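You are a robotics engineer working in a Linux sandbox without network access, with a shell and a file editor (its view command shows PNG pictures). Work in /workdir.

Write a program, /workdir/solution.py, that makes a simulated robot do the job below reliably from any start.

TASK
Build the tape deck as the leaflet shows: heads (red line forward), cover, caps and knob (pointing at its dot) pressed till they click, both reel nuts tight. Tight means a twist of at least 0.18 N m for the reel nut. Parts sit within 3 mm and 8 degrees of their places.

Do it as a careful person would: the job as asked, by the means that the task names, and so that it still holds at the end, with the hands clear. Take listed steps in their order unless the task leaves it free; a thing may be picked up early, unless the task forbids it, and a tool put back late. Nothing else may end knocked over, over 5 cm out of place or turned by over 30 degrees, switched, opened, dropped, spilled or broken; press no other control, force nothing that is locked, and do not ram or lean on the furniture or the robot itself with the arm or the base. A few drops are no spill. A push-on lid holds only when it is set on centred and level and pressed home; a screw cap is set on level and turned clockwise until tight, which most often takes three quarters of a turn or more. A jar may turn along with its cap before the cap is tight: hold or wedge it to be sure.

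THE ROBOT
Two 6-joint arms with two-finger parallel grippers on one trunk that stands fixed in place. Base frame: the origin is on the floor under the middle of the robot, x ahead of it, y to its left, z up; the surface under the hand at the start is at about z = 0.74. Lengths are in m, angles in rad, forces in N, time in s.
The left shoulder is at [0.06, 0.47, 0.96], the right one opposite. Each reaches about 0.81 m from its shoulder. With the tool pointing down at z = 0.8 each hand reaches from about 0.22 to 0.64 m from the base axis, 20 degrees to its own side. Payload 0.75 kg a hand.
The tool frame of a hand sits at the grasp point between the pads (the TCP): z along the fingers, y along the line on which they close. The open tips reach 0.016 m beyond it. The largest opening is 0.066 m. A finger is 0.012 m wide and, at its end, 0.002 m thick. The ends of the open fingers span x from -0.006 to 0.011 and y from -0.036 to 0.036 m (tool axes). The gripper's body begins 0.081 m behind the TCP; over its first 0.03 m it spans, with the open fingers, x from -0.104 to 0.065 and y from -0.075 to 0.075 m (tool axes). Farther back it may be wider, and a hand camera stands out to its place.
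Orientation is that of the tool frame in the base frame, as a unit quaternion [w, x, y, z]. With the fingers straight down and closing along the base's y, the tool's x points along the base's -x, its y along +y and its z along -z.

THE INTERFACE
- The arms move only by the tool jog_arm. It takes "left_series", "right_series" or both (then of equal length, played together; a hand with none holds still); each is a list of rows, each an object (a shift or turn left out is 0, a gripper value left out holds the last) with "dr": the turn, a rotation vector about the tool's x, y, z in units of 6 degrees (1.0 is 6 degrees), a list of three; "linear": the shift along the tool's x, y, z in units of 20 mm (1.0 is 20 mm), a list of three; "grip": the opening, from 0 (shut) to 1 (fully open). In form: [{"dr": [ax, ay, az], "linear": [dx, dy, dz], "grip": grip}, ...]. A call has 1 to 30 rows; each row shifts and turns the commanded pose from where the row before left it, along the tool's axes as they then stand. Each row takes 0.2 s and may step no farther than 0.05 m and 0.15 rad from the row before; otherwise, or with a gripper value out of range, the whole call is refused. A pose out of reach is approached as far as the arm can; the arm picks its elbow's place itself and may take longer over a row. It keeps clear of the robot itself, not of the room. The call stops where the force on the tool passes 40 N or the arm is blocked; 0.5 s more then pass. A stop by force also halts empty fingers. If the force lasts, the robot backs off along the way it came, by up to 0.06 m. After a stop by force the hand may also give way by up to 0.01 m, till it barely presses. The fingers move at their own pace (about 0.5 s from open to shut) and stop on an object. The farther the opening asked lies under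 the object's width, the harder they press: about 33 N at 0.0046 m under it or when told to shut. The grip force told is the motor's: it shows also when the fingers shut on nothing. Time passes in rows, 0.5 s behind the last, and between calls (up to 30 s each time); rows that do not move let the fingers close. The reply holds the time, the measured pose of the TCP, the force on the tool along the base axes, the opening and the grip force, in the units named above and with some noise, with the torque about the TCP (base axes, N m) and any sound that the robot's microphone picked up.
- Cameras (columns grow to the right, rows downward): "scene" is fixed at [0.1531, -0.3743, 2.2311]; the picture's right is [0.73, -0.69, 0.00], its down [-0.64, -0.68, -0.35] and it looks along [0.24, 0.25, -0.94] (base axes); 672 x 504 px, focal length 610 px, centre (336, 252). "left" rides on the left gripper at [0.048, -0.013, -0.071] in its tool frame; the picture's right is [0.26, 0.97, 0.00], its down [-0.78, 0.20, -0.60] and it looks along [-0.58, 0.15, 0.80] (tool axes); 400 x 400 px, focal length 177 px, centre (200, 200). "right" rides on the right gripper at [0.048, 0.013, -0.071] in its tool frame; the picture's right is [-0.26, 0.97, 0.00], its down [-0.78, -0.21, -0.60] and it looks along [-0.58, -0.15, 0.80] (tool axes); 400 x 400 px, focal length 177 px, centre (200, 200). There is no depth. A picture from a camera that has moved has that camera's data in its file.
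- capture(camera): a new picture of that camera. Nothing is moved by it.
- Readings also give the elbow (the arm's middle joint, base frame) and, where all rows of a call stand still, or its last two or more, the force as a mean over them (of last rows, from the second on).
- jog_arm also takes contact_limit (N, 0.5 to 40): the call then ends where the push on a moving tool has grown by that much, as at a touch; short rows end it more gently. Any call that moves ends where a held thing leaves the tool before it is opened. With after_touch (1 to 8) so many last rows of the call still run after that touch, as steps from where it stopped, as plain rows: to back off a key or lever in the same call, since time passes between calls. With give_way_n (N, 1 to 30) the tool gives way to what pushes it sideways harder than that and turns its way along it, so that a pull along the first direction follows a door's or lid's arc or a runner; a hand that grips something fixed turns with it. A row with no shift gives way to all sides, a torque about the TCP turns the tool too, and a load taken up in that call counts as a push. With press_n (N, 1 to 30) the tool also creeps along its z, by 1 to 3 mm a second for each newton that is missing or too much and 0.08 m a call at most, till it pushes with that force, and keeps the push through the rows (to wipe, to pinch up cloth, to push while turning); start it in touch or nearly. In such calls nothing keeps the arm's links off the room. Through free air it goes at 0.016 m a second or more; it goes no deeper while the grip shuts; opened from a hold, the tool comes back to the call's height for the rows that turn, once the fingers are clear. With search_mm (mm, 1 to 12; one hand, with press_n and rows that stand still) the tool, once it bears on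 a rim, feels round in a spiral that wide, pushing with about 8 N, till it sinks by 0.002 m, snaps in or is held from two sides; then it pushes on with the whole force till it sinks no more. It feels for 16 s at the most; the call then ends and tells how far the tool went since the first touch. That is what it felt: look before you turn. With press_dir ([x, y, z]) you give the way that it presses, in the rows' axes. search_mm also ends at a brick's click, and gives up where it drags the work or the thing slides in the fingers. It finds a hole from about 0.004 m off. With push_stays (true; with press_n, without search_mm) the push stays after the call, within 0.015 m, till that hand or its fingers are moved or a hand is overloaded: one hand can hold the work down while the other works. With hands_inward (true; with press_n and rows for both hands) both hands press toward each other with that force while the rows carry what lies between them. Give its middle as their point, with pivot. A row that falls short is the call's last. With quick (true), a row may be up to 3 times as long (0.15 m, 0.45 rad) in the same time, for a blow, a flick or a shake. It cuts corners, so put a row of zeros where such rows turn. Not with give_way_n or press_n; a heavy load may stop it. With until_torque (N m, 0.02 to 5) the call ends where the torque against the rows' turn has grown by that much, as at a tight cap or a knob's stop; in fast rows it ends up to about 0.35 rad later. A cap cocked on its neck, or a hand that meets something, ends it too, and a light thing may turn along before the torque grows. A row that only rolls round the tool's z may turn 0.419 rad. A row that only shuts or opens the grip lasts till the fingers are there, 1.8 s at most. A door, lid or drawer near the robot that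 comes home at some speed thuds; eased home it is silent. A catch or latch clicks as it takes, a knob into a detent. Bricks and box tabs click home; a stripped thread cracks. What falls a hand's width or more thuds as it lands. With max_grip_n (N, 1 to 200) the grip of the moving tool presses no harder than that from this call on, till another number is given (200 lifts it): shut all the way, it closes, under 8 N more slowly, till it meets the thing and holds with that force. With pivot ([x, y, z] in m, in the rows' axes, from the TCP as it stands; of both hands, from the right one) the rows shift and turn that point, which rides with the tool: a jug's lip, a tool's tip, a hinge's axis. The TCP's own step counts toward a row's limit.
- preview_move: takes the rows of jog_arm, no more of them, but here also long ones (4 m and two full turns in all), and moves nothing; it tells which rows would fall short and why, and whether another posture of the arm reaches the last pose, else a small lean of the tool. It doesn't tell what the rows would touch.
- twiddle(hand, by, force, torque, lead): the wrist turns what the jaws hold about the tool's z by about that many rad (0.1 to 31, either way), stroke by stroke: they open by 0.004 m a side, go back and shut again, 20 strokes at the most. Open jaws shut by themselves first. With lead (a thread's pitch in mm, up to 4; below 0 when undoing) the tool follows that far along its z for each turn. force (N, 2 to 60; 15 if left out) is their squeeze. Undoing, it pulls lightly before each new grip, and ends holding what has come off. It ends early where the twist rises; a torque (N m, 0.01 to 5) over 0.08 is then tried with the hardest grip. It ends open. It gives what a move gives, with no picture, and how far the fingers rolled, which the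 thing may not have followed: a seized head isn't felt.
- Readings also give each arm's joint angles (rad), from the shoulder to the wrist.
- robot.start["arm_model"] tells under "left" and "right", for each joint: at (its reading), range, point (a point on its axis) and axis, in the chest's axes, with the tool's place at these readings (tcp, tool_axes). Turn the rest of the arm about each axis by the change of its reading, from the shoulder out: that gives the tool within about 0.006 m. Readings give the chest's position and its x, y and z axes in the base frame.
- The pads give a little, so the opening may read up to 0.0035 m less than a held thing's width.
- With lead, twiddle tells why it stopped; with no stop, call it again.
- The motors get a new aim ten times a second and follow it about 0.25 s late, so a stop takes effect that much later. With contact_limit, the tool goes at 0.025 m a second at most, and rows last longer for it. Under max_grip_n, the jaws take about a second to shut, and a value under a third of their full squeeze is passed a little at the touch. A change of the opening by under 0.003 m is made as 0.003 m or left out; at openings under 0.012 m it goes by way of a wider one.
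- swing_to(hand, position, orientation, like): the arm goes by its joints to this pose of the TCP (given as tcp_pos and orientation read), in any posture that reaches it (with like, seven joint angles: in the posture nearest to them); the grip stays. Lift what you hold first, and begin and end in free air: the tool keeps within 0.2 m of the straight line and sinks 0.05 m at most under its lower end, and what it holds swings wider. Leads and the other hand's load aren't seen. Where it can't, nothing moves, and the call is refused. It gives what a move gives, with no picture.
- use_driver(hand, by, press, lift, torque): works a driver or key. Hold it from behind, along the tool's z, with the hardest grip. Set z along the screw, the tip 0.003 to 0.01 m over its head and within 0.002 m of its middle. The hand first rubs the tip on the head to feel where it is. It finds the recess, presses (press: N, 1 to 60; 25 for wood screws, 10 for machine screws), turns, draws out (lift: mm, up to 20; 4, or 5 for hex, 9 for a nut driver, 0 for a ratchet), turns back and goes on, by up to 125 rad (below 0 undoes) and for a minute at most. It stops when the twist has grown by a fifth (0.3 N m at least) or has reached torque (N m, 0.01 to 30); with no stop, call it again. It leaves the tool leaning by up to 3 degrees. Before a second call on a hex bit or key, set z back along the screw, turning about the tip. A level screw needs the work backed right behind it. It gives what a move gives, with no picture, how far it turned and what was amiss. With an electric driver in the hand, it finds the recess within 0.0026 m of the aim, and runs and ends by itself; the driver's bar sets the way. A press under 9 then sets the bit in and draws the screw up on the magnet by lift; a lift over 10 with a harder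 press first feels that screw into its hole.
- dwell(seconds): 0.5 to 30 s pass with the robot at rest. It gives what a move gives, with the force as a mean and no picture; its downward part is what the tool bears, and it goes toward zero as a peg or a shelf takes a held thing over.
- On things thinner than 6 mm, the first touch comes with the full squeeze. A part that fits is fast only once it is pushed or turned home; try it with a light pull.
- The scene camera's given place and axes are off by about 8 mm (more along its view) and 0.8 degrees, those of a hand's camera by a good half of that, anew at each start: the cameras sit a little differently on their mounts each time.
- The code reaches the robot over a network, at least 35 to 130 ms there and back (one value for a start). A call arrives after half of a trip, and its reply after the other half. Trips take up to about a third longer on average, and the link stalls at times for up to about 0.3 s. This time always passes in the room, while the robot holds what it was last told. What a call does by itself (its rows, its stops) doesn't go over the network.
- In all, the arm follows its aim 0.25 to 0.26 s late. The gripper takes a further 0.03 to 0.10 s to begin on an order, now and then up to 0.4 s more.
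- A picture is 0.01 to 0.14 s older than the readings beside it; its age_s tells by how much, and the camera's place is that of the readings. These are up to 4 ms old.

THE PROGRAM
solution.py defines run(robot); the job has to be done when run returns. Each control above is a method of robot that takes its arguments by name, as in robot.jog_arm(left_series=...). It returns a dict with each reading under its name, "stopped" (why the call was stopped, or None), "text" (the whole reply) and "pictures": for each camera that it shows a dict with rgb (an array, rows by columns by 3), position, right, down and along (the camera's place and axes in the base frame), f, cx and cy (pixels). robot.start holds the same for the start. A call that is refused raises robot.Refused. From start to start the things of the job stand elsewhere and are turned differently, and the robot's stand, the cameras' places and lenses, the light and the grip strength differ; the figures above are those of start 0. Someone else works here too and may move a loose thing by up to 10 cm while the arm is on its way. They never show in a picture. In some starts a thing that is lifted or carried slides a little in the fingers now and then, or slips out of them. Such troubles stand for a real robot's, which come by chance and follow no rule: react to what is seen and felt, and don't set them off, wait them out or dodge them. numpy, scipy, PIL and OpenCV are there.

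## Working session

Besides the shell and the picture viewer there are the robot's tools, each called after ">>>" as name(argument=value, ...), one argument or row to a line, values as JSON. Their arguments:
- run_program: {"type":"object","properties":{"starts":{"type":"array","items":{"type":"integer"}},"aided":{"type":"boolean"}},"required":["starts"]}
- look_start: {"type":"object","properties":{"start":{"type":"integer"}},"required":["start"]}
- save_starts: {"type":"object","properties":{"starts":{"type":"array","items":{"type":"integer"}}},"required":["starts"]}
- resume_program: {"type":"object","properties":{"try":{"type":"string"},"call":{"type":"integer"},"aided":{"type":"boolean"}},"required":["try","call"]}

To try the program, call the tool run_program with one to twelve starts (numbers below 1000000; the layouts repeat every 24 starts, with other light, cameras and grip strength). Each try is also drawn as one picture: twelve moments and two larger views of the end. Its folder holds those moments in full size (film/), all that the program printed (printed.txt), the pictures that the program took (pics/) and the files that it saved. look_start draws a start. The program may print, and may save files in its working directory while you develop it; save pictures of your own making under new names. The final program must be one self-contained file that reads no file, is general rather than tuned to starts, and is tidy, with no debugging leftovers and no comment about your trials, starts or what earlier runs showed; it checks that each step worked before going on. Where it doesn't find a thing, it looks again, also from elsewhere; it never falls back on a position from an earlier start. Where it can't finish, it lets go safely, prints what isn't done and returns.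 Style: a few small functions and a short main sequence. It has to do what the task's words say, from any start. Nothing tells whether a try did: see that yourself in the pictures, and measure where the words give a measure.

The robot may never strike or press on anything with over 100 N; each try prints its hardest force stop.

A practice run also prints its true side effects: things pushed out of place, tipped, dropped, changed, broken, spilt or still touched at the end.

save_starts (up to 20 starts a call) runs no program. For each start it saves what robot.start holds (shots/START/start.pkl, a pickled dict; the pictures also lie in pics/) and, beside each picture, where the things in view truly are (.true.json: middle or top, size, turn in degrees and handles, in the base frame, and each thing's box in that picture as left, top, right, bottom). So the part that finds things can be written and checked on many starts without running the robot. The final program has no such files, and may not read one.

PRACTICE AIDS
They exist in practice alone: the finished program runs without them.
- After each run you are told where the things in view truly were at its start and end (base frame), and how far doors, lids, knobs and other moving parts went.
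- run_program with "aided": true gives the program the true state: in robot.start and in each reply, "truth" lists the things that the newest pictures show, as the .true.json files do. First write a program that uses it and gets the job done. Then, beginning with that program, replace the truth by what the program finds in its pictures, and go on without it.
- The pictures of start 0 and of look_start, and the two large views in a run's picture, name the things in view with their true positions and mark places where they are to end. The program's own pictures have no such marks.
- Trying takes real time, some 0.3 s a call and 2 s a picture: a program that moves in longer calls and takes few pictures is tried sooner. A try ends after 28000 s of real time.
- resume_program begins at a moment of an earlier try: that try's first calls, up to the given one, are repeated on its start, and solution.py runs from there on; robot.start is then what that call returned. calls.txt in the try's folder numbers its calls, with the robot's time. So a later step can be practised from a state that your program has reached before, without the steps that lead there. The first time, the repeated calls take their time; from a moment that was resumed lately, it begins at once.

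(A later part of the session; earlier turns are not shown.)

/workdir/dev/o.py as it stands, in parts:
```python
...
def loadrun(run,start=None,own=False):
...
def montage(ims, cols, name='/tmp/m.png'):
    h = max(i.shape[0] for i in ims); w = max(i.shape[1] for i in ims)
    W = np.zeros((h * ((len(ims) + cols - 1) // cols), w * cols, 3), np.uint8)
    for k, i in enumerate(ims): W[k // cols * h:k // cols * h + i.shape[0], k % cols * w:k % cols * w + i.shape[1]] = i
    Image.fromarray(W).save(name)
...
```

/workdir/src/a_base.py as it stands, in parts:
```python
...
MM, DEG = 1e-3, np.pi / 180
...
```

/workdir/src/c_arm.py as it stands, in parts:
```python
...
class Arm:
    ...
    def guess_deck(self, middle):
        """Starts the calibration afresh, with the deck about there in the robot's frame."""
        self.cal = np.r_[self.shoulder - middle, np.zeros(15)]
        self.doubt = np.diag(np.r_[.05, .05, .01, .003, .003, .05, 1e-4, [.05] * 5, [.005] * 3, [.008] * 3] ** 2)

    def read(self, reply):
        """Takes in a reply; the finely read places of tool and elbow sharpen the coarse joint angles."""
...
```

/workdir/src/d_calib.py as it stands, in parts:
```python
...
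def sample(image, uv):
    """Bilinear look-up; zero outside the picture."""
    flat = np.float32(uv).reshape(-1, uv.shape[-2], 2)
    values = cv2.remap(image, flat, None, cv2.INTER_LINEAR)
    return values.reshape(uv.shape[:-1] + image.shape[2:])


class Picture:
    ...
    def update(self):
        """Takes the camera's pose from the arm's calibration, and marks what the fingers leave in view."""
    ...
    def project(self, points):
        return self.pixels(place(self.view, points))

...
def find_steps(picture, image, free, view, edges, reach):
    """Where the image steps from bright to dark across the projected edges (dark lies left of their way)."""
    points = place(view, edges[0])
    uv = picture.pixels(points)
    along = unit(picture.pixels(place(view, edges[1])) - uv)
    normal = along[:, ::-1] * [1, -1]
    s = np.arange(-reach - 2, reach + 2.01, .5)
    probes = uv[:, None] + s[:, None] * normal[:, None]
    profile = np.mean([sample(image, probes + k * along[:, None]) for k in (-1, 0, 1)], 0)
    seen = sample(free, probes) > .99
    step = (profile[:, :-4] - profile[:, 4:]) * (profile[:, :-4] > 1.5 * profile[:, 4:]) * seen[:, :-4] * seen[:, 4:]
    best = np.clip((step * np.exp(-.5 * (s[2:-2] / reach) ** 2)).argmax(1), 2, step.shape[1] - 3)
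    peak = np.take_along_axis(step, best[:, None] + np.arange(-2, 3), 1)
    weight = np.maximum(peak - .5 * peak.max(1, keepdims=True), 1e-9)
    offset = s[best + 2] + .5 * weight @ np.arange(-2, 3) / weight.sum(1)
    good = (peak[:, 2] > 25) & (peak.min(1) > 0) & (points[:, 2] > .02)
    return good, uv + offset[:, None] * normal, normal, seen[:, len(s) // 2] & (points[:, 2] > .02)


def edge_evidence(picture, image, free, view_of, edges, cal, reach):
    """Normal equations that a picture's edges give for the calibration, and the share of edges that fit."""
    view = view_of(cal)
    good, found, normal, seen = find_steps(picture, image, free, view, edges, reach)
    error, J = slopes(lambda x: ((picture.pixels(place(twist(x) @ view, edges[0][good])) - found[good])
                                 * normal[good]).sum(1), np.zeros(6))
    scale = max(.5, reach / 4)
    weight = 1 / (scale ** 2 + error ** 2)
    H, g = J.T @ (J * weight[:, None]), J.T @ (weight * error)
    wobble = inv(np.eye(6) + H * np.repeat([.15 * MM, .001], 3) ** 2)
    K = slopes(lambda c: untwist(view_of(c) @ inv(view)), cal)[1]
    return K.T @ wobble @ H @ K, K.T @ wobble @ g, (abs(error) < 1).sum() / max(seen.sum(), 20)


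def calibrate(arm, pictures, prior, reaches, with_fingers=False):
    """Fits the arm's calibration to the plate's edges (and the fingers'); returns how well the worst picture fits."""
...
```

```bash
cd /workdir; python3 - <<'E'
s=open('src/d_calib.py').read()
a=s.index("    seen = sample(free, probes) > .99"); b=s.index("def edge_evidence")
s=s[:a]+'''    seen = sample(free, probes) > .99
    step = (profile[:, :-4] - profile[:, 4:]) * seen[:, :-4] * seen[:, 4:]
    strong = step * (profile[:, :-4] > 1.4 * profile[:, 4:]) * np.exp(-.5 * (s[2:-2] / reach) ** 2)
    best = np.clip(strong.argmax(1), 2, step.shape[1] - 3)
    peak = np.take_along_axis(step, best[:, None] + np.arange(-2, 3), 1)
    weight = np.maximum(peak - .5 * peak.max(1, keepdims=True), 1e-9)
    offset = s[best + 2] + .5 * weight @ np.arange(-2, 3) / weight.sum(1)
    seen = seen[:, len(s) // 2 - 4] & seen[:, len(s) // 2 + 4] & (points[:, 2] > .02)
    return seen & (peak[:, 2] > 25) & (strong.max(1) > 10), uv + offset[:, None] * normal, normal, seen


'''+s[b:]
open('src/d_calib.py','w').write(s)
E
cat > /tmp/a.py <<'E'
exec(open('/workdir/dev/o.py').read())
ims=[]
for s in (2,11,14):
    arms,pics,D=loadrun(13,s)
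    for h in arms.values():
        P=[p for p in pics if p.arm is h]; old=h.cal.copy(); mid=h.shoulder-h.cal[:3]; h.guess_deck(mid); pr=h.cal,h.doubt; h.cal=old
        print(s,h.name,calibrate(h,[p for p in P if p.tag==''],pr,(5,3,2,2),True),(h.cal-old)*1e3)
        for p in P: p.update()
    x,y=np.meshgrid(np.arange(270,-260,-1.),np.arange(620,-580,-1.),indexing='ij'); X=np.stack([x,y,0*x-66],-1)*MM
    best=np.full(x.shape,9.); im=np.zeros(x.shape+(3,),np.float32)
    for p in pics:
        if p.tag!='survey': continue
        uv=p.project(X); d=norm(X-p.camera[:3,3],axis=-1); d=np.where(sample(p.free,uv)>.99,d,10); m=d<best; best[m]=d[m]; im[m]=sample(p.rgb,uv)[m]
    ims.append(np.uint8(im))
montage(ims,1)
E
python3 /tmp/a.py
```

```text
2 left 0.991304347826087 [ 0.088 -0.07  -0.828  0.217  0.084  0.357  0.    -2.44   1.722 -0.53  -0.233  0.049 -0.01  -0.076  0.048 -0.186  0.013  0.304]
2 right 0.9884393063583815 [ 0.172 -0.134 -0.358 -0.419  0.117  0.252  0.    -0.759 -0.322  0.211  0.521  0.268  0.001  0.003  0.022 -0.031  0.081 -0.01 ]
11 left 0.9305555555555556 [-0.562 -0.818 -0.715 -0.047  0.272  1.258  0.    -3.228  3.633 -0.141 -0.639  1.808 -0.149 -0.069  0.023  0.108  0.831 -0.487]
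11 right 0.9935897435897436 [ 0.433 -0.051 -0.211 -0.765  0.696  0.563  0.    -2.102  1.301  0.02  -0.135  0.949 -0.021 -0.005 -0.001  0.044  0.259  0.114]
14 left 0.9878048780487805 [-0.784 -1.031 -0.504 -0.161  0.575  2.213  0.    -2.071  1.504  0.294  0.058  2.4   -0.081  0.025  0.02   0.201  0.629  0.123]
14 right 0.9905660377358491 [-0.108  0.161  0.511  0.093  0.19  -0.783 -0.     1.349 -0.74   0.318  0.158 -1.215  0.063  0.005  0.031  0.018 -0.606  0.191]
```

View /tmp/m.png

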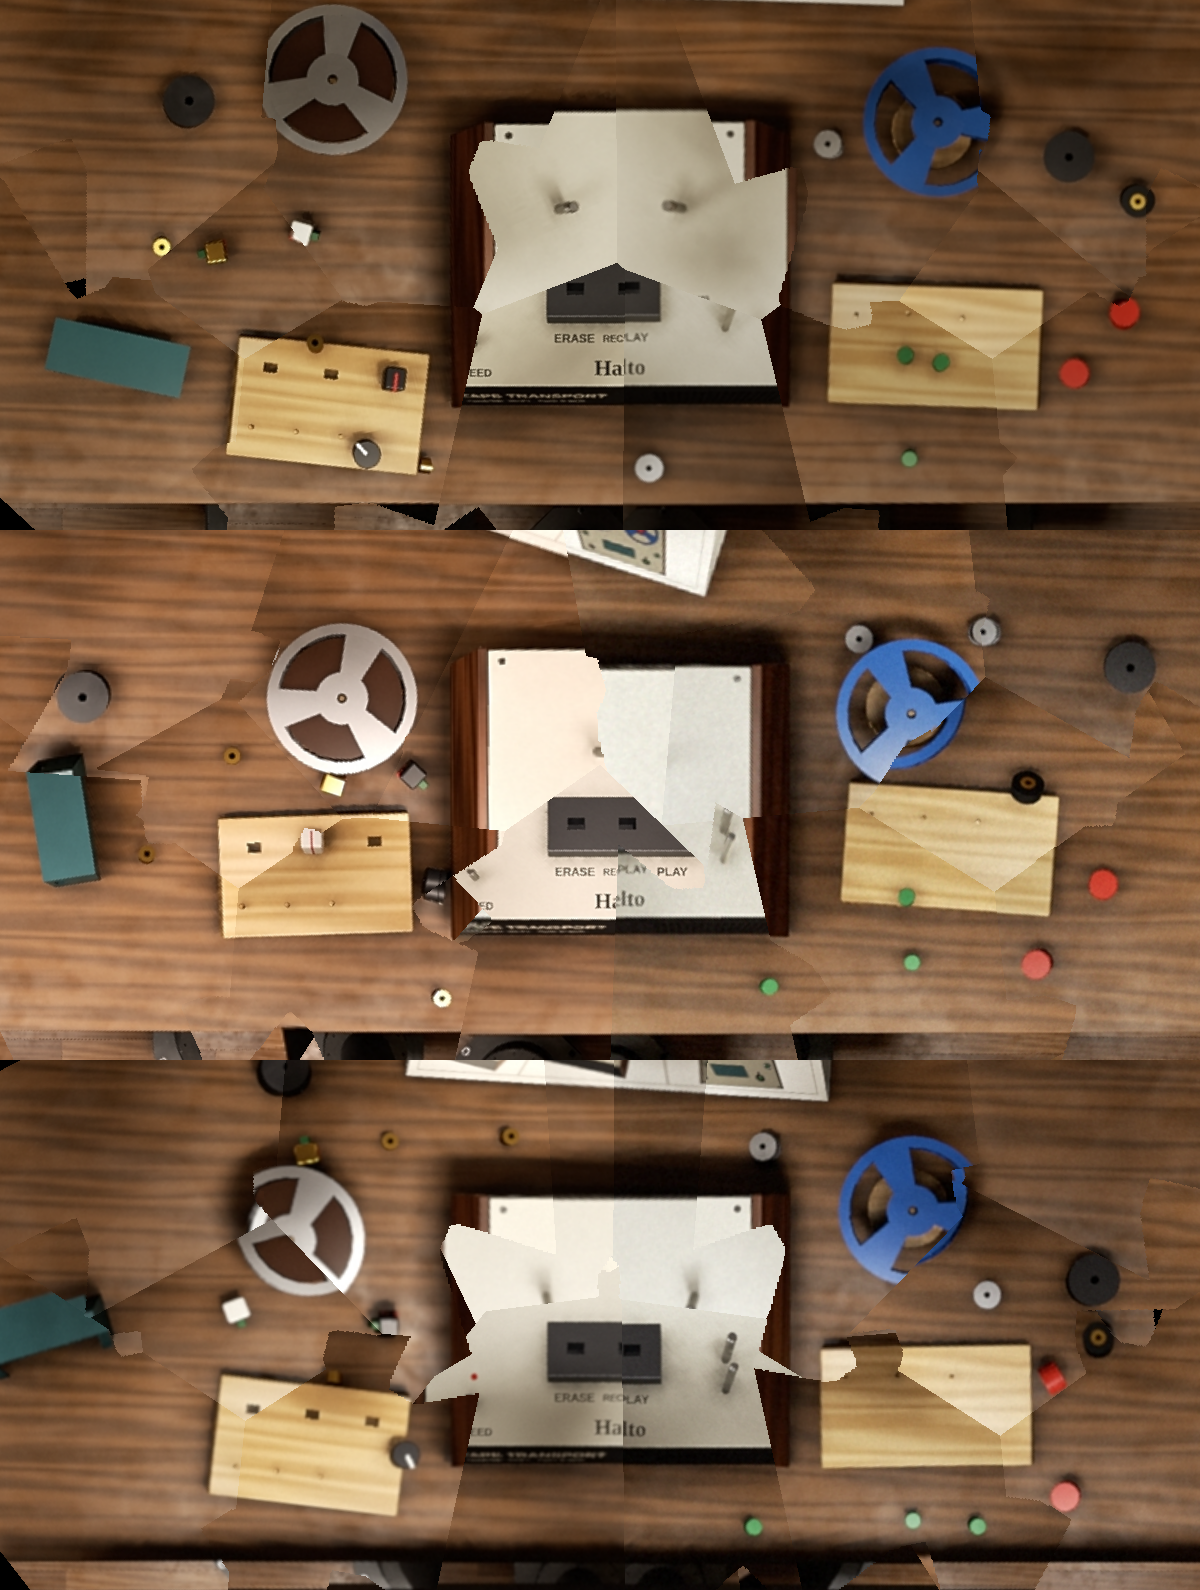

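```bash
cd /workdir && ls -la . src dev && cat build.sh && cat src/a_base.py src/b_room.py
```

```text
.:
total 72
drwxr-xr-x  9 agent agent  4096 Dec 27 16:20 .
drwxr-xr-x 22 root  root   4096 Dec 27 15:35 ..
drwxr-xr-x  2 agent agent  4096 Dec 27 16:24 __pycache__
-rwxr-xr-x  1 agent agent   195 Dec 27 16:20 build.sh
drwxr-xr-x  2 agent agent  4096 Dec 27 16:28 dev
drwxr-xr-x  2 agent agent  4096 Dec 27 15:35 pics
drwxr-xr-x 25 agent agent  4096 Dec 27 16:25 runs
drwxr-xr-x 26 agent agent  4096 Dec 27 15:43 shots
-rw-r--r--  1 agent agent 26233 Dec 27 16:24 solution.py
drwxr-xr-x  2 agent agent  4096 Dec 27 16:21 src
drwxr-xr-x  3 agent agent  4096 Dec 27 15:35 start0

dev:
total 128
drwxr-xr-x 2 agent agent  4096 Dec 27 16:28 .
drwxr-xr-x 9 agent agent  4096 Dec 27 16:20 ..
-rw-r--r-- 1 agent agent  2327 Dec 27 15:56 ba0.py
-rw-r--r-- 1 agent agent  7371 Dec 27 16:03 ba1.pkl
-rw-r--r-- 1 agent agent  1088 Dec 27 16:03 ba1.py
-rw-r--r-- 1 agent agent   790 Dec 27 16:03 ba2.py
-rw-r--r-- 1 agent agent 17260 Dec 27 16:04 ba3.pkl
-rw-r--r-- 1 agent agent  1431 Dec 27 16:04 ba3.py
-rw-r--r-- 1 agent agent  4246 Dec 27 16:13 ba4.pkl
-rw-r--r-- 1 agent agent  2008 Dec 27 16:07 ba4.py
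-rw-r--r-- 1 agent agent  2324 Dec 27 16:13 ba5.py
-rw-r--r-- 1 agent agent  1566 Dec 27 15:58 decks.pkl
-rw-r--r-- 1 agent agent  1439 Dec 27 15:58 decks.py
-rw-r--r-- 1 agent agent  2133 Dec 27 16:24 exp1.py
-rw-r--r-- 1 agent agent  1082 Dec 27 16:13 geo.py
-rw-r--r-- 1 agent agent   876 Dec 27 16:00 gripview.py
-rw-r--r-- 1 agent agent   728 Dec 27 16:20 hooks.py
-rw-r--r-- 1 agent agent  4852 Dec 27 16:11 k2.py
-rw-r--r-- 1 agent agent  2419 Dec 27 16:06 kinfit.py
-rw-r--r-- 1 agent agent  6422 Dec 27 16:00 kit.py
-rw-r--r-- 1 agent agent  2289 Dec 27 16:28 o.py
-rw-r--r-- 1 agent agent  1268 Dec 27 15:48 off.py
-rw-r--r-- 1 agent agent  4924 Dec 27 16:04 vis0.py

src:
total 36
drwxr-xr-x 2 agent agent 4096 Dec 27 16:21 .
drwxr-xr-x 9 agent agent 4096 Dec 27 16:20 ..
-rw-r--r-- 1 agent agent 3513 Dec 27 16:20 a_base.py
-rw-r--r-- 1 agent agent 3409 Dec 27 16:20 b_room.py
-rw-r--r-- 1 agent agent 8726 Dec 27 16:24 c_arm.py
-rw-r--r-- 1 agent agent 7760 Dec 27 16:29 d_calib.py
#!/bin/sh
# build.sh [dev files...] : solution.py from src/, with optional dev files appended
cd /workdir; cat src/*.py "$@" > solution.py; python3 -m py_compile solution.py && wc -l solution.py
"""Builds the tape deck with two arms, guided by their hand cameras.

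All places are kept in the deck's frame: origin in the middle of its top plate, x to the back, y to the left, z up.
"""
import cv2
import numpy as np
from numpy.linalg import inv, norm
from scipy.spatial.transform import Rotation

cv2.setNumThreads(1)
MM, DEG = 1e-3, np.pi / 180
EX, EY, EZ = np.eye(3)


class Trouble(Exception):
    """A step did not work out."""


# ---------------------------------------------------------------- poses

def frame(R=np.eye(3), p=(0, 0, 0)):
    """Pose matrix (or a stack of them) from rotation and position."""
    R, p = np.asarray(R), np.asarray(p)
    M = np.zeros(np.broadcast_shapes(R.shape[:-2], p.shape[:-1]) + (4, 4))
    M[..., :3, :3], M[..., :3, 3], M[..., 3, 3] = R, p, 1
    return M


def turn(axis, angle):
    """Pose (or a stack of them) turned about a unit axis."""
    K, a = np.cross(np.eye(3), axis), np.asarray(angle, float)[..., None, None]
    return frame(np.eye(3) + np.sin(a) * K + (1 - np.cos(a)) * (K @ K))


def shift(x=0., y=0., z=0.):
    return frame(p=np.stack(np.broadcast_arrays(x, y, z), -1))


def twist(x):
    """Pose from a shift and a rotation vector."""
    return frame(cv2.Rodrigues(np.array(x[3:6], float))[0], x[:3])


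def untwist(M):
    return np.r_[M[:3, 3], Rotation.from_matrix(M[:3, :3]).as_rotvec()]


def place(M, points):
    return np.asarray(points) @ np.swapaxes(M[..., :3, :3], -1, -2) + (M[..., None, :3, 3] if M.ndim > 2 else M[:3, 3])


def unit(v):
    return v / (norm(v, axis=-1, keepdims=True) + 1e-12)


def angle_between(a, b):
    return np.arccos(np.clip((unit(a) * unit(b)).sum(-1), -1, 1))


def grid(*axes):
    """All combinations of the axes' values, one flat array for each axis."""
    return [g.ravel() for g in np.meshgrid(*axes, indexing='ij')]


def slopes(function, x, step=1e-5):
    """Value and Jacobian of a vector function."""
    y = function(x)
    return y, np.stack([(function(x + d) - y) / step for d in np.eye(len(x)) * step], -1)


# ---------------------------------------------------------------- kinematics (shoulder frame, right arm's signs)

ELBOW, FOREARM, HAND = np.array([.0595, 0, .3]), .3, .2
LOW = np.array([-1.6, -1.7, .25, -2.97, -1.65, -2.97])
HIGH = np.array([1.6, 1.17, 3.0, 2.97, 1.65, 2.97])


def links(q):
    """Poses of elbow and tool."""
    q = np.moveaxis(q, -1, 0)
    elbow = turn(EZ, q[0]) @ turn(EY, q[1]) @ frame(p=ELBOW)
    wrist = elbow @ turn(EY, q[2]) @ shift(z=FOREARM)
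    return elbow, wrist @ turn(EZ, q[3]) @ turn(EY, q[4]) @ turn(EZ, q[5]) @ shift(z=HAND)


def forward(q):
    return links(q)[1]


def inverse(M):
    """Joint angles for both wrist postures, shape (..., 2, 6); NaN where out of reach."""
    w = M[..., :3, 3] - HAND * M[..., :3, 2]
    upper, bend = norm(ELBOW), np.arctan2(ELBOW[0], ELBOW[2])
    cos = ((w * w).sum(-1) - upper ** 2 - FOREARM ** 2) / (2 * upper * FOREARM)
    e = np.arccos(np.where(abs(cos) <= 1, cos, np.nan))
    q1, q3 = np.arctan2(w[..., 1], w[..., 0]), e + bend
    q2 = (np.arctan2(norm(w[..., :2], axis=-1), w[..., 2]) - bend
          - np.arctan2(FOREARM * np.sin(e), upper + FOREARM * np.cos(e)))
    W = turn(EY, -q2 - q3) @ turn(EZ, -q1) @ M
    return np.stack([np.stack([q1, q2, q3, np.arctan2(s * W[..., 1, 2], s * W[..., 0, 2]),
                               s * np.arccos(np.clip(W[..., 2, 2], -1, 1)),
                               np.arctan2(s * W[..., 2, 1], -s * W[..., 2, 0])], -1) for s in (1, -1)], -2)


# ---------------------------------------------------------------- the deck, the gripper and room to move

PLATE = np.array([134.6, 161.7]) * MM
TABLE = -72 * MM
GUIDE_POSTS, PINCH_POST, CAPSTAN = [(-40, 138), (-40, -138)], (-92, -94), (-69, -94)
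SPINDLES, KNOB_SHAFT, SOCKETS = [(58, 80), (58, -80)], (-103, 124.5), [(-68, 49), (-68, 12), (-68, -25)]
OPEN, TIP, TIP_MIDDLE = 66 * MM, 15.5 * MM, 3 * MM


def box_points(xs, ys, zs, step):
    """Points on the faces of a box given in mm."""
    axes = [np.linspace(a, b, int(np.ceil((b - a) / step)) + 1) for a, b in (xs, ys, zs)]
    P = np.stack(grid(*axes), -1)
    return P[((P == P.min(0)) | (P == P.max(0))).any(1)] * MM


def finger_points(width):
    """Points on both fingers at an opening, shape (2, n, 3)."""
    z = np.array([15.5, 12, 8, 3, -3, -10, -18, -27, -37, -48, -60])
    back = np.minimum(15.5 - z, 65)
    half, inner, outer = 5 + .35 * back, .08 * back, 2 + .45 * back
    P = np.concatenate([np.c_[3 + a * half, width / 2 / MM + y, z] for a in (-1, -.4, .4, 1) for y in (inner, outer)])
    return np.stack([P, P * [1, -1, 1]]) * MM


BODY = np.concatenate([box_points((-18, 28), (-75, 75), (-100, -71), 15), box_points((40, 66), (-28, 28), (-96, -70), 14),
                       box_points((-35, 20), (-24, 24), (-200, -100), 25), box_points((-117, -66), (-25, 25), (-141, -101), 17),
                       box_points((-66, -35), (-25, 25), (-125, -105), 25)])


class Room:
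    """Height map of all that the gripper must keep off. Whatever clears it can also rise straight up."""
    CELL, HALF = 1.5 * MM, np.array([.7, .9])

    def __init__(self, shapes):
        """shapes: point sets, each taken as its outline from above at its greatest height."""
        self.exact = np.full(np.int32(2 * self.HALF / self.CELL), TABLE, np.float32)
        for points in sorted(shapes, key=lambda P: P[:, 2].max()):
            outline = cv2.convexHull(np.int32(((points[:, :2] + self.HALF) / self.CELL)[:, ::-1] * 16 - 8))
            cv2.fillConvexPoly(self.exact, outline, float(points[:, 2].max()), cv2.LINE_8, 4)
        self.fine = cv2.dilate(self.exact, np.ones((3, 3)))
        self.coarse = cv2.dilate(self.exact, np.ones((11, 11)))

    def above(self, points, heights):
        i = np.int32(np.clip((points[..., :2] + self.HALF) / self.CELL, 0, np.array(heights.shape) - 1))
        return points[..., 2] - heights[i[..., 0], i[..., 1]]

    def clearance(self, tools, width, load=None):
        """Least height of the gripper (and of the points it carries) over the map, for each tool pose."""
        near = finger_points(width).reshape(-1, 3)
        near = near if load is None else np.r_[near, load]
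        return np.minimum(self.above(place(tools, near), self.fine).min(-1),
                          self.above(place(tools, BODY), self.coarse).min(-1) - 5 * MM)


def block(xs, ys, top):
    return box_points(xs, ys, (top - 1, top), 1000)


def disc(x, y, radius, top):
    a = np.arange(16) * np.pi / 8
    return np.c_[x + radius * np.cos(a), y + radius * np.sin(a), np.full(16, top)] * MM


DECK = ([block((-136, 136), (-171, 171), 0), block((-88, -48), (-46, 70), 10), disc(*CAPSTAN, 4, 25),
         disc(*KNOB_SHAFT, 3, 12)] + [disc(*p, 3, 33) for p in GUIDE_POSTS + [PINCH_POST]]
        + [disc(*p, 4, 37) for p in SPINDLES])
LEAFLET = [block((225 + 20 * i, 450), (-230, 230), -20 + 50 * i) for i in range(6)]
```

```bash
cd /workdir && cat src/c_arm.py src/d_calib.py
```

```text
# ---------------------------------------------------------------- an arm with its camera

PLAY = np.array([4, 9, 4, 2.5, 2.5, 2]) * MM        # how far each joint trails its aim by friction, rad
SLACK = np.array([15, 32, 15, 12, 12, 10]) * MM     # a step back that surely reverses each joint
SAG = np.array([0, 8.5, 0, 0, 0, 0]) * MM
TRAVEL_COST = np.array([1, 1, 1, .5, .5, .35])


def rows_between(A, B):
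    """Rows of jog_arm that lead from pose A to pose B."""
    x = untwist(inv(A) @ B)
    n = int(max(norm(x[:3]) / .047, norm(x[3:]) / .145)) + 1
    return [{'linear': (twist(-x * i / n)[:3, :3] @ x[:3] / n / .02).tolist(), 'dr': (x[3:] / n / (6 * DEG)).tolist()}
            for i in range(n)]


class Arm:
    """Moves one arm. Its calibration holds base pose (6), joint offsets (6) and camera mounting (6)."""

    def __init__(self, robot, name):
        self.robot, self.name, self.side = robot, name, 1 if name == 'right' else -1
        self.signs = np.array([self.side, 1, 1, self.side, 1, self.side])
        self.shoulder = np.array([.06, -.47 * self.side, .96])
        self.lag, self.opening, self.held = np.zeros(6), OPEN, None
        self.read(robot.start)
        picture = robot.start['pictures'][name]
        axes = Rotation.from_matrix(np.array([picture[k] for k in ('right', 'down', 'along')]).T).as_matrix()
        self.nominal_mount = inv(forward(self.q)) @ frame(axes, picture['position'] - self.shoulder)
        self.guess_deck(np.array([.49, -.11, .812]))

    def guess_deck(self, middle):
        """Starts the calibration afresh, with the deck about there in the robot's frame."""
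        self.cal = np.r_[self.shoulder - middle, np.zeros(15)]
        self.doubt = np.diag(np.r_[.05, .05, .01, .003, .003, .05, 1e-4, [.05] * 5, [.005] * 3, [.008] * 3] ** 2)

    def read(self, reply):
        """Takes in a reply; the finely read places of tool and elbow sharpen the coarse joint angles."""
        self.reply, get = reply, lambda key: np.array(reply[f'{self.name}_{key}'])
        tool = frame(Rotation.from_quat(np.roll(get('orientation'), -1)).as_matrix(), get('tcp_pos') - self.shoulder)
        coarse = np.delete(get('joint angles'), 2) * self.signs

        def misfit(q):
            elbow, M = links(q)
            return np.r_[untwist(inv(tool) @ M) * [8, 8, 8, .7, .7, .7], q - coarse,
                         8 * (elbow[:3, 3] + self.shoulder - get('elbow'))]
        error, J = slopes(misfit, coarse)
        self.q = coarse - np.linalg.lstsq(J, error, rcond=None)[0]
        self.width = float(get('gripper_width'))
        return reply

    def tool(self, q=None, cal=None):
        """True tool pose at the joint readings q."""
        q, cal = self.q if q is None else q, self.cal if cal is None else cal
        return twist(cal[:6]) @ forward(q + cal[6:12])

    def mount(self, cal=None):
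        return self.nominal_mount @ twist((self.cal if cal is None else cal)[12:])

    def solve(self, tools):
        """Joint readings, shape (..., 2, 6), that put the tool there; NaN beyond reach or limits."""
        q = inverse(inv(twist(self.cal[:6])) @ tools) - self.cal[6:12]
        return np.where(((q > LOW) & (q < HIGH)).all(-1, keepdims=True), q, np.nan)

    def nearest(self, tool, q=None):
        """The joint readings for a tool pose that lie next to q."""
        q = self.q if q is None else q
        options = inverse(inv(twist(self.cal[:6])) @ tool) - self.cal[6:12]
        options = q + (options - q + np.pi) % (2 * np.pi) - np.pi
        best = options[np.argmin(np.nan_to_num(abs(options - q).sum(1), nan=99))]
        if not ((best > LOW - .07) & (best < HIGH + .05)).all():
            raise Trouble('a pose is out of reach')
        return best

    def jog(self, rows, **options):
        for i in range(0, len(rows), 30):
            self.read(self.robot.jog_arm(**{self.name + '_series': rows[i:i + 30]}, **options))
            if self.reply['stopped']:
                break
        return self.reply

    def follow(self, path, **options):
        """Leads the joints through a path, aiming ahead of it by their friction."""
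        rows, last, aim = [], self.q, forward(self.q + self.lag - SAG)
        for q in path:
            self.lag = np.clip(self.lag + 12 * np.sign(q - last) * np.maximum(abs(q - last) - 1e-3, 0), -PLAY, PLAY)
            last, before, aim = q, aim, forward(q + self.lag - SAG)
            rows += rows_between(before, aim)
        return self.jog(rows + [{}], **options)

    def line(self, goal, step=.02, **options):
        """Moves the tool straight to a pose."""
        start, path = self.tool(), [self.q]
        x = untwist(inv(start) @ goal)
        n = int(max(norm(x[:3]) / step, norm(x[3:]) / .12)) + 1
        for i in range(1, n + 1):
            path.append(self.nearest(start @ twist(x * i / n), path[-1]))
        return self.follow(path[1:], **options)

    def rise(self, height, **options):
        return self.line(shift(z=height) @ self.tool(), **options)

    def settle(self, goal, tolerance=.8 * MM, tries=7, point=(0, 0, TIP)):
        """Brings a point of the tool to where the goal pose has it, every joint's play taken up for going down."""
        target = self.nearest(goal)
        sinking = self.nearest(shift(z=-2 * MM) @ goal) - target
        way = np.where(sinking > 0, 1, -1)
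        for attempt in range(tries):
            miss = place(goal, point) - place(self.tool(), point)
            if attempt and norm(miss * [1, 1, .5]) < tolerance:
                return True
            share = 1 if attempt == 0 or norm(miss) > 3 * MM else .6
            before = self.q + self.lag - SAG
            self.lag = way * PLAY
            aim = self.q + share * (target - self.q) + self.lag - SAG
            poses = forward(np.array([before] + [aim - way * SLACK * k for k in (1, 1, .3, 0)]))
            self.jog([row for A, B in zip(poses, poses[1:]) for row in rows_between(A, B)] + [{}])
        return False

    def route(self, goal, room):
        """A joint path to the goal, arched as much as it takes to clear the room."""
        load = None if self.held is None else self.held.points()
        t = np.linspace(0, 1, 60)[:, None]
        for arch in (0, .06, .12, .2, .3, .45, .6, .8):
            path = self.q + t * (goal - self.q) - arch * np.minimum(1, 5 * np.minimum(t, 1 - t)) * np.eye(6)[1]
            free = room.clearance(self.tool(path), self.opening, load)
            if (free > np.minimum(.03, np.minimum(free[0] + t[:, 0] * .15, free[-1] + (1 - t[:, 0]) * .15) - .004)).all():
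                break
        else:
            raise Trouble('no free way')
        tools = forward(path)
        size = np.max([norm(np.diff(tools[:, :3, 3], axis=0), axis=1) / .04, abs(np.diff(path, axis=0)).max(1) / .2,
                       norm(np.diff(tools[:, :3, :3], axis=0), axis=(1, 2)) / .19], 0)
        gone = np.r_[0, np.cumsum(size + 1e-9)]
        marks = np.linspace(0, gone[-1], int(gone[-1]) + 2)[1:]
        return np.stack([np.interp(marks, gone, joint) for joint in path.T], 1)

    def travel(self, goal, room):
        for attempt in range(4):
            self.follow(self.route(goal, room))
            if abs(self.q - goal).max() < .08:
                return
        raise Trouble(f'the {self.name} arm does not get where it should')

    def park(self, room):
        goal = np.r_[-.25 * self.side, -.75, 1.9, self.q[3:]]
        if abs(self.q - goal).max() > .1:
            self.travel(goal, room)

    def grip(self, width, **options):
        self.opening = min(width, OPEN)
        return self.jog([{'grip': self.opening / OPEN}], **options)

    def aim_camera(self, target, distance, room, direction=-EZ, heading=None):
        """Joint readings that show the target above the fingertips, seen as nearly along direction as may be."""
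        azimuth, slant, roll = grid(np.arange(16) * np.pi / 8, np.arange(0, 61, 10) * DEG, np.arange(18) * np.pi / 9)
        rays = turn(EZ, azimuth) @ turn(EY, np.pi - slant) @ turn(EZ, roll)
        tools = frame(p=target) @ rays @ shift(z=-distance) @ turn(EX, -.25) @ inv(self.mount())
        q = self.solve(tools)
        cost = 6 * angle_between(rays[:, :3, 2], direction)[:, None] + .5 * abs(q - self.q) @ TRAVEL_COST
        if heading is not None:
            cost += 3 * angle_between(-rays[:, :3, 1], np.array([np.cos(heading), np.sin(heading), 0]))[:, None]
        cost[room.clearance(tools, self.opening) < .025] = np.nan
        if np.isnan(cost).all():
            raise Trouble('no view of that place')
        return q[np.unravel_index(np.nanargmin(cost), cost.shape)]

    def snap(self):
        return Picture(self, self.robot.capture(camera=self.name)['pictures'][self.name])


# ---------------------------------------------------------------- pictures and calibration

def sample(image, uv):
    """Bilinear look-up; zero outside the picture."""
    flat = np.float32(uv).reshape(-1, uv.shape[-2], 2)
    values = cv2.remap(image, flat, None, cv2.INTER_LINEAR)
    return values.reshape(uv.shape[:-1] + image.shape[2:])


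class Picture:
    """A hand camera's picture, with the arm's state when it was taken."""

    def __init__(self, arm, data):
        self.arm, self.q, self.width = arm, arm.q.copy(), arm.width
        self.rgb, self.focal = np.float32(data['rgb']), data['f']
        self.centre = np.array([data['cx'], data['cy']]) - .5
        self.update()

    def update(self):
        """Takes the camera's pose from the arm's calibration, and marks what the fingers leave in view."""
        self.camera = self.arm.tool(self.q) @ self.arm.mount()
        self.view = inv(self.camera)
        self.free = np.ones(self.rgb.shape[:2], np.float32)
        for finger in finger_points(self.width):
            uv = self.pixels(place(inv(self.arm.mount()), finger))
            cv2.fillConvexPoly(self.free, cv2.convexHull(np.int32(np.clip(uv, -3000, 3000))), 0)
        self.free = cv2.erode(self.free, np.ones((5, 5)), borderValue=0)

    def pixels(self, points):
        return points[..., :2] / np.maximum(points[..., 2:], .004) * self.focal + self.centre

    def project(self, points):
        return self.pixels(place(self.view, points))

    def ground(self, uv, z):
        """The point at height z that a pixel shows."""
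        ray = self.camera[:3, :3] @ np.r_[(np.asarray(uv) - self.centre) / self.focal, 1]
        return self.camera[:3, 3] + ray * (z - self.camera[2, 3]) / ray[2]


def strokes(corners, count):
    """Points along the given line pieces, with a second point a little further along each."""
    t = np.linspace(.03, .97, count)[:, None]
    return (np.concatenate([a + t * (b - a) for a, b in corners]),
            np.concatenate([a + t * (b - a) + MM * unit(b - a) for a, b in corners]))


PLATE_CORNERS = np.array([[1, 1, 0], [1, -1, 0], [-1, -1, 0], [-1, 1, 0]]) * np.r_[PLATE, 0]
PLATE_EDGES = strokes(np.stack([PLATE_CORNERS, np.roll(PLATE_CORNERS, -1, 0)], 1), 50)
FINGER_LINES = np.array([[(-13.5, 36.5, -15), (-3.5, 33.7, 12.5)], [(-.5, 33.2, 15.8), (6.5, 33, 15.2)],
                         [(6.8, 38.7, 15.5), (10, 45.3, 0)]]) * MM
FINGER_EDGES = strokes([*FINGER_LINES[:, ::-1], *(FINGER_LINES * [1, -1, 1])], 8)


def find_steps(picture, image, free, view, edges, reach):
    """Where the image steps from bright to dark across the projected edges (dark lies left of their way)."""
    points = place(view, edges[0])
    uv = picture.pixels(points)
    along = unit(picture.pixels(place(view, edges[1])) - uv)
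    normal = along[:, ::-1] * [1, -1]
    s = np.arange(-reach - 2, reach + 2.01, .5)
    probes = uv[:, None] + s[:, None] * normal[:, None]
    profile = np.mean([sample(image, probes + k * along[:, None]) for k in (-1, 0, 1)], 0)
    seen = sample(free, probes) > .99
    step = (profile[:, :-4] - profile[:, 4:]) * seen[:, :-4] * seen[:, 4:]
    strong = step * (profile[:, :-4] > 1.4 * profile[:, 4:]) * np.exp(-.5 * (s[2:-2] / reach) ** 2)
    best = np.clip(strong.argmax(1), 2, step.shape[1] - 3)
    peak = np.take_along_axis(step, best[:, None] + np.arange(-2, 3), 1)
    weight = np.maximum(peak - .5 * peak.max(1, keepdims=True), 1e-9)
    offset = s[best + 2] + .5 * weight @ np.arange(-2, 3) / weight.sum(1)
    seen = seen[:, len(s) // 2 - 4] & seen[:, len(s) // 2 + 4] & (points[:, 2] > .02)
    return seen & (peak[:, 2] > 25) & (strong.max(1) > 10), uv + offset[:, None] * normal, normal, seen


def edge_evidence(picture, image, free, view_of, edges, cal, reach):
    """Normal equations that a picture's edges give for the calibration, and the share of edges that fit."""
    view = view_of(cal)
    good, found, normal, seen = find_steps(picture, image, free, view, edges, reach)
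    error, J = slopes(lambda x: ((picture.pixels(place(twist(x) @ view, edges[0][good])) - found[good])
                                 * normal[good]).sum(1), np.zeros(6))
    scale = max(.5, reach / 4)
    weight = 1 / (scale ** 2 + error ** 2)
    H, g = J.T @ (J * weight[:, None]), J.T @ (weight * error)
    wobble = inv(np.eye(6) + H * np.repeat([.15 * MM, .001], 3) ** 2)
    K = slopes(lambda c: untwist(view_of(c) @ inv(view)), cal)[1]
    return K.T @ wobble @ H @ K, K.T @ wobble @ g, (abs(error) < 1).sum() / max(seen.sum(), 20)


def calibrate(arm, pictures, prior, reaches, with_fingers=False):
    """Fits the arm's calibration to the plate's edges (and the fingers'); returns how well the worst picture fits."""
    mean, information = prior[0], inv(prior[1])
    sources = [(p, p.rgb.min(2), p.free, lambda c, p=p: inv(arm.tool(p.q, c) @ arm.mount(c)), PLATE_EDGES) for p in pictures]
    if with_fingers:
        brightest = np.max([p.rgb.mean(2) for p in pictures], 0)
        sources.append((pictures[0], brightest, np.ones_like(brightest), lambda c: inv(arm.mount(c)), FINGER_EDGES))
    for reach in reaches:
        H, g, fits = zip(*[edge_evidence(*source, arm.cal, reach) for source in sources])
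        arm.doubt = inv(information + sum(H))
        arm.cal = arm.cal - arm.doubt @ (sum(g) + information @ (arm.cal - mean))
    for p in pictures:
        p.update()
    return min(fits)


def spot_deck(picture):
    """Shift of the white plate with its dark head block from where the calibration has it."""
    cell = 5 * MM
    x, y = np.meshgrid(np.arange(-90, 91) * cell, np.arange(-110, 111) * cell, indexing='ij')
    uv = picture.project(np.stack([x, y, 0 * x], -1))
    blue, seen = sample(picture.rgb.min(2), uv), sample(picture.free, uv)
    white = (np.clip(blue / np.percentile(blue[seen > .5], 95), .3, .7) - .5) * seen
    x, y = x[55:-55, 70:-70], y[55:-55, 70:-70]
    pattern = np.where((abs(x) < PLATE[0]) & (abs(y) < PLATE[1]), 1., -1.5)
    pattern[(abs(x + .068) < .02) & (abs(y - .012) < .058)] = -3
    score = cv2.filter2D(np.float32(white), -1, np.float32(pattern), borderType=cv2.BORDER_CONSTANT)
    return np.r_[(np.unravel_index(score.argmax(), score.shape) - np.array([90, 110])) * cell, 0]


def find_deck(arm, room):
    """Finds the deck from high above; returns the picture and the calibration that was assumed before."""
    for side, ahead in ((0, 0), (0, -.08), (.12, 0), (-.12, 0), (0, .08)):
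        middle = arm.shoulder - arm.cal[:3]
        arm.travel(arm.aim_camera(np.array([ahead, side, 0]), .42, room), room)
        picture = arm.snap()
        arm.guess_deck(middle + spot_deck(picture))
        prior = arm.cal, arm.doubt
        if calibrate(arm, [picture], prior, (20, 16, 12, 8, 5, 3, 3)) > .6:
            return picture, prior
        arm.guess_deck(middle)
    raise Trouble('the deck is not to be seen')


def learn_arm(arm, room):
    """Looks at the deck with the wrist in many postures, to learn the arm's errors and where the deck is."""
    first, prior = find_deck(arm, room)
    pictures = [first]
    outward = np.arctan2(*-arm.cal[1::-1])
    for heading, distance, x in ((2.6, .34, 0), (1.7, .3, -.04), (.8, .26, 0), (0, .3, 0), (-.8, .26, -.04), (-1.7, .3, 0), (-2.6, .24, -.04)):
        target = np.array([x, -.04 * arm.side, 0])
        arm.travel(arm.aim_camera(target, distance, room, heading=outward + heading * arm.side), room)
        pictures.append(arm.snap())
        calibrate(arm, pictures[-1:], (arm.cal, arm.doubt), (20, 12, 6))
        calibrate(arm, pictures, prior, (6, 4, 3))
    if calibrate(arm, pictures, prior, (12, 8, 5, 3, 2, 2), with_fingers=True) < .4:
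        raise Trouble(f'the {arm.name} camera does not agree with its arm')
    return pictures
```

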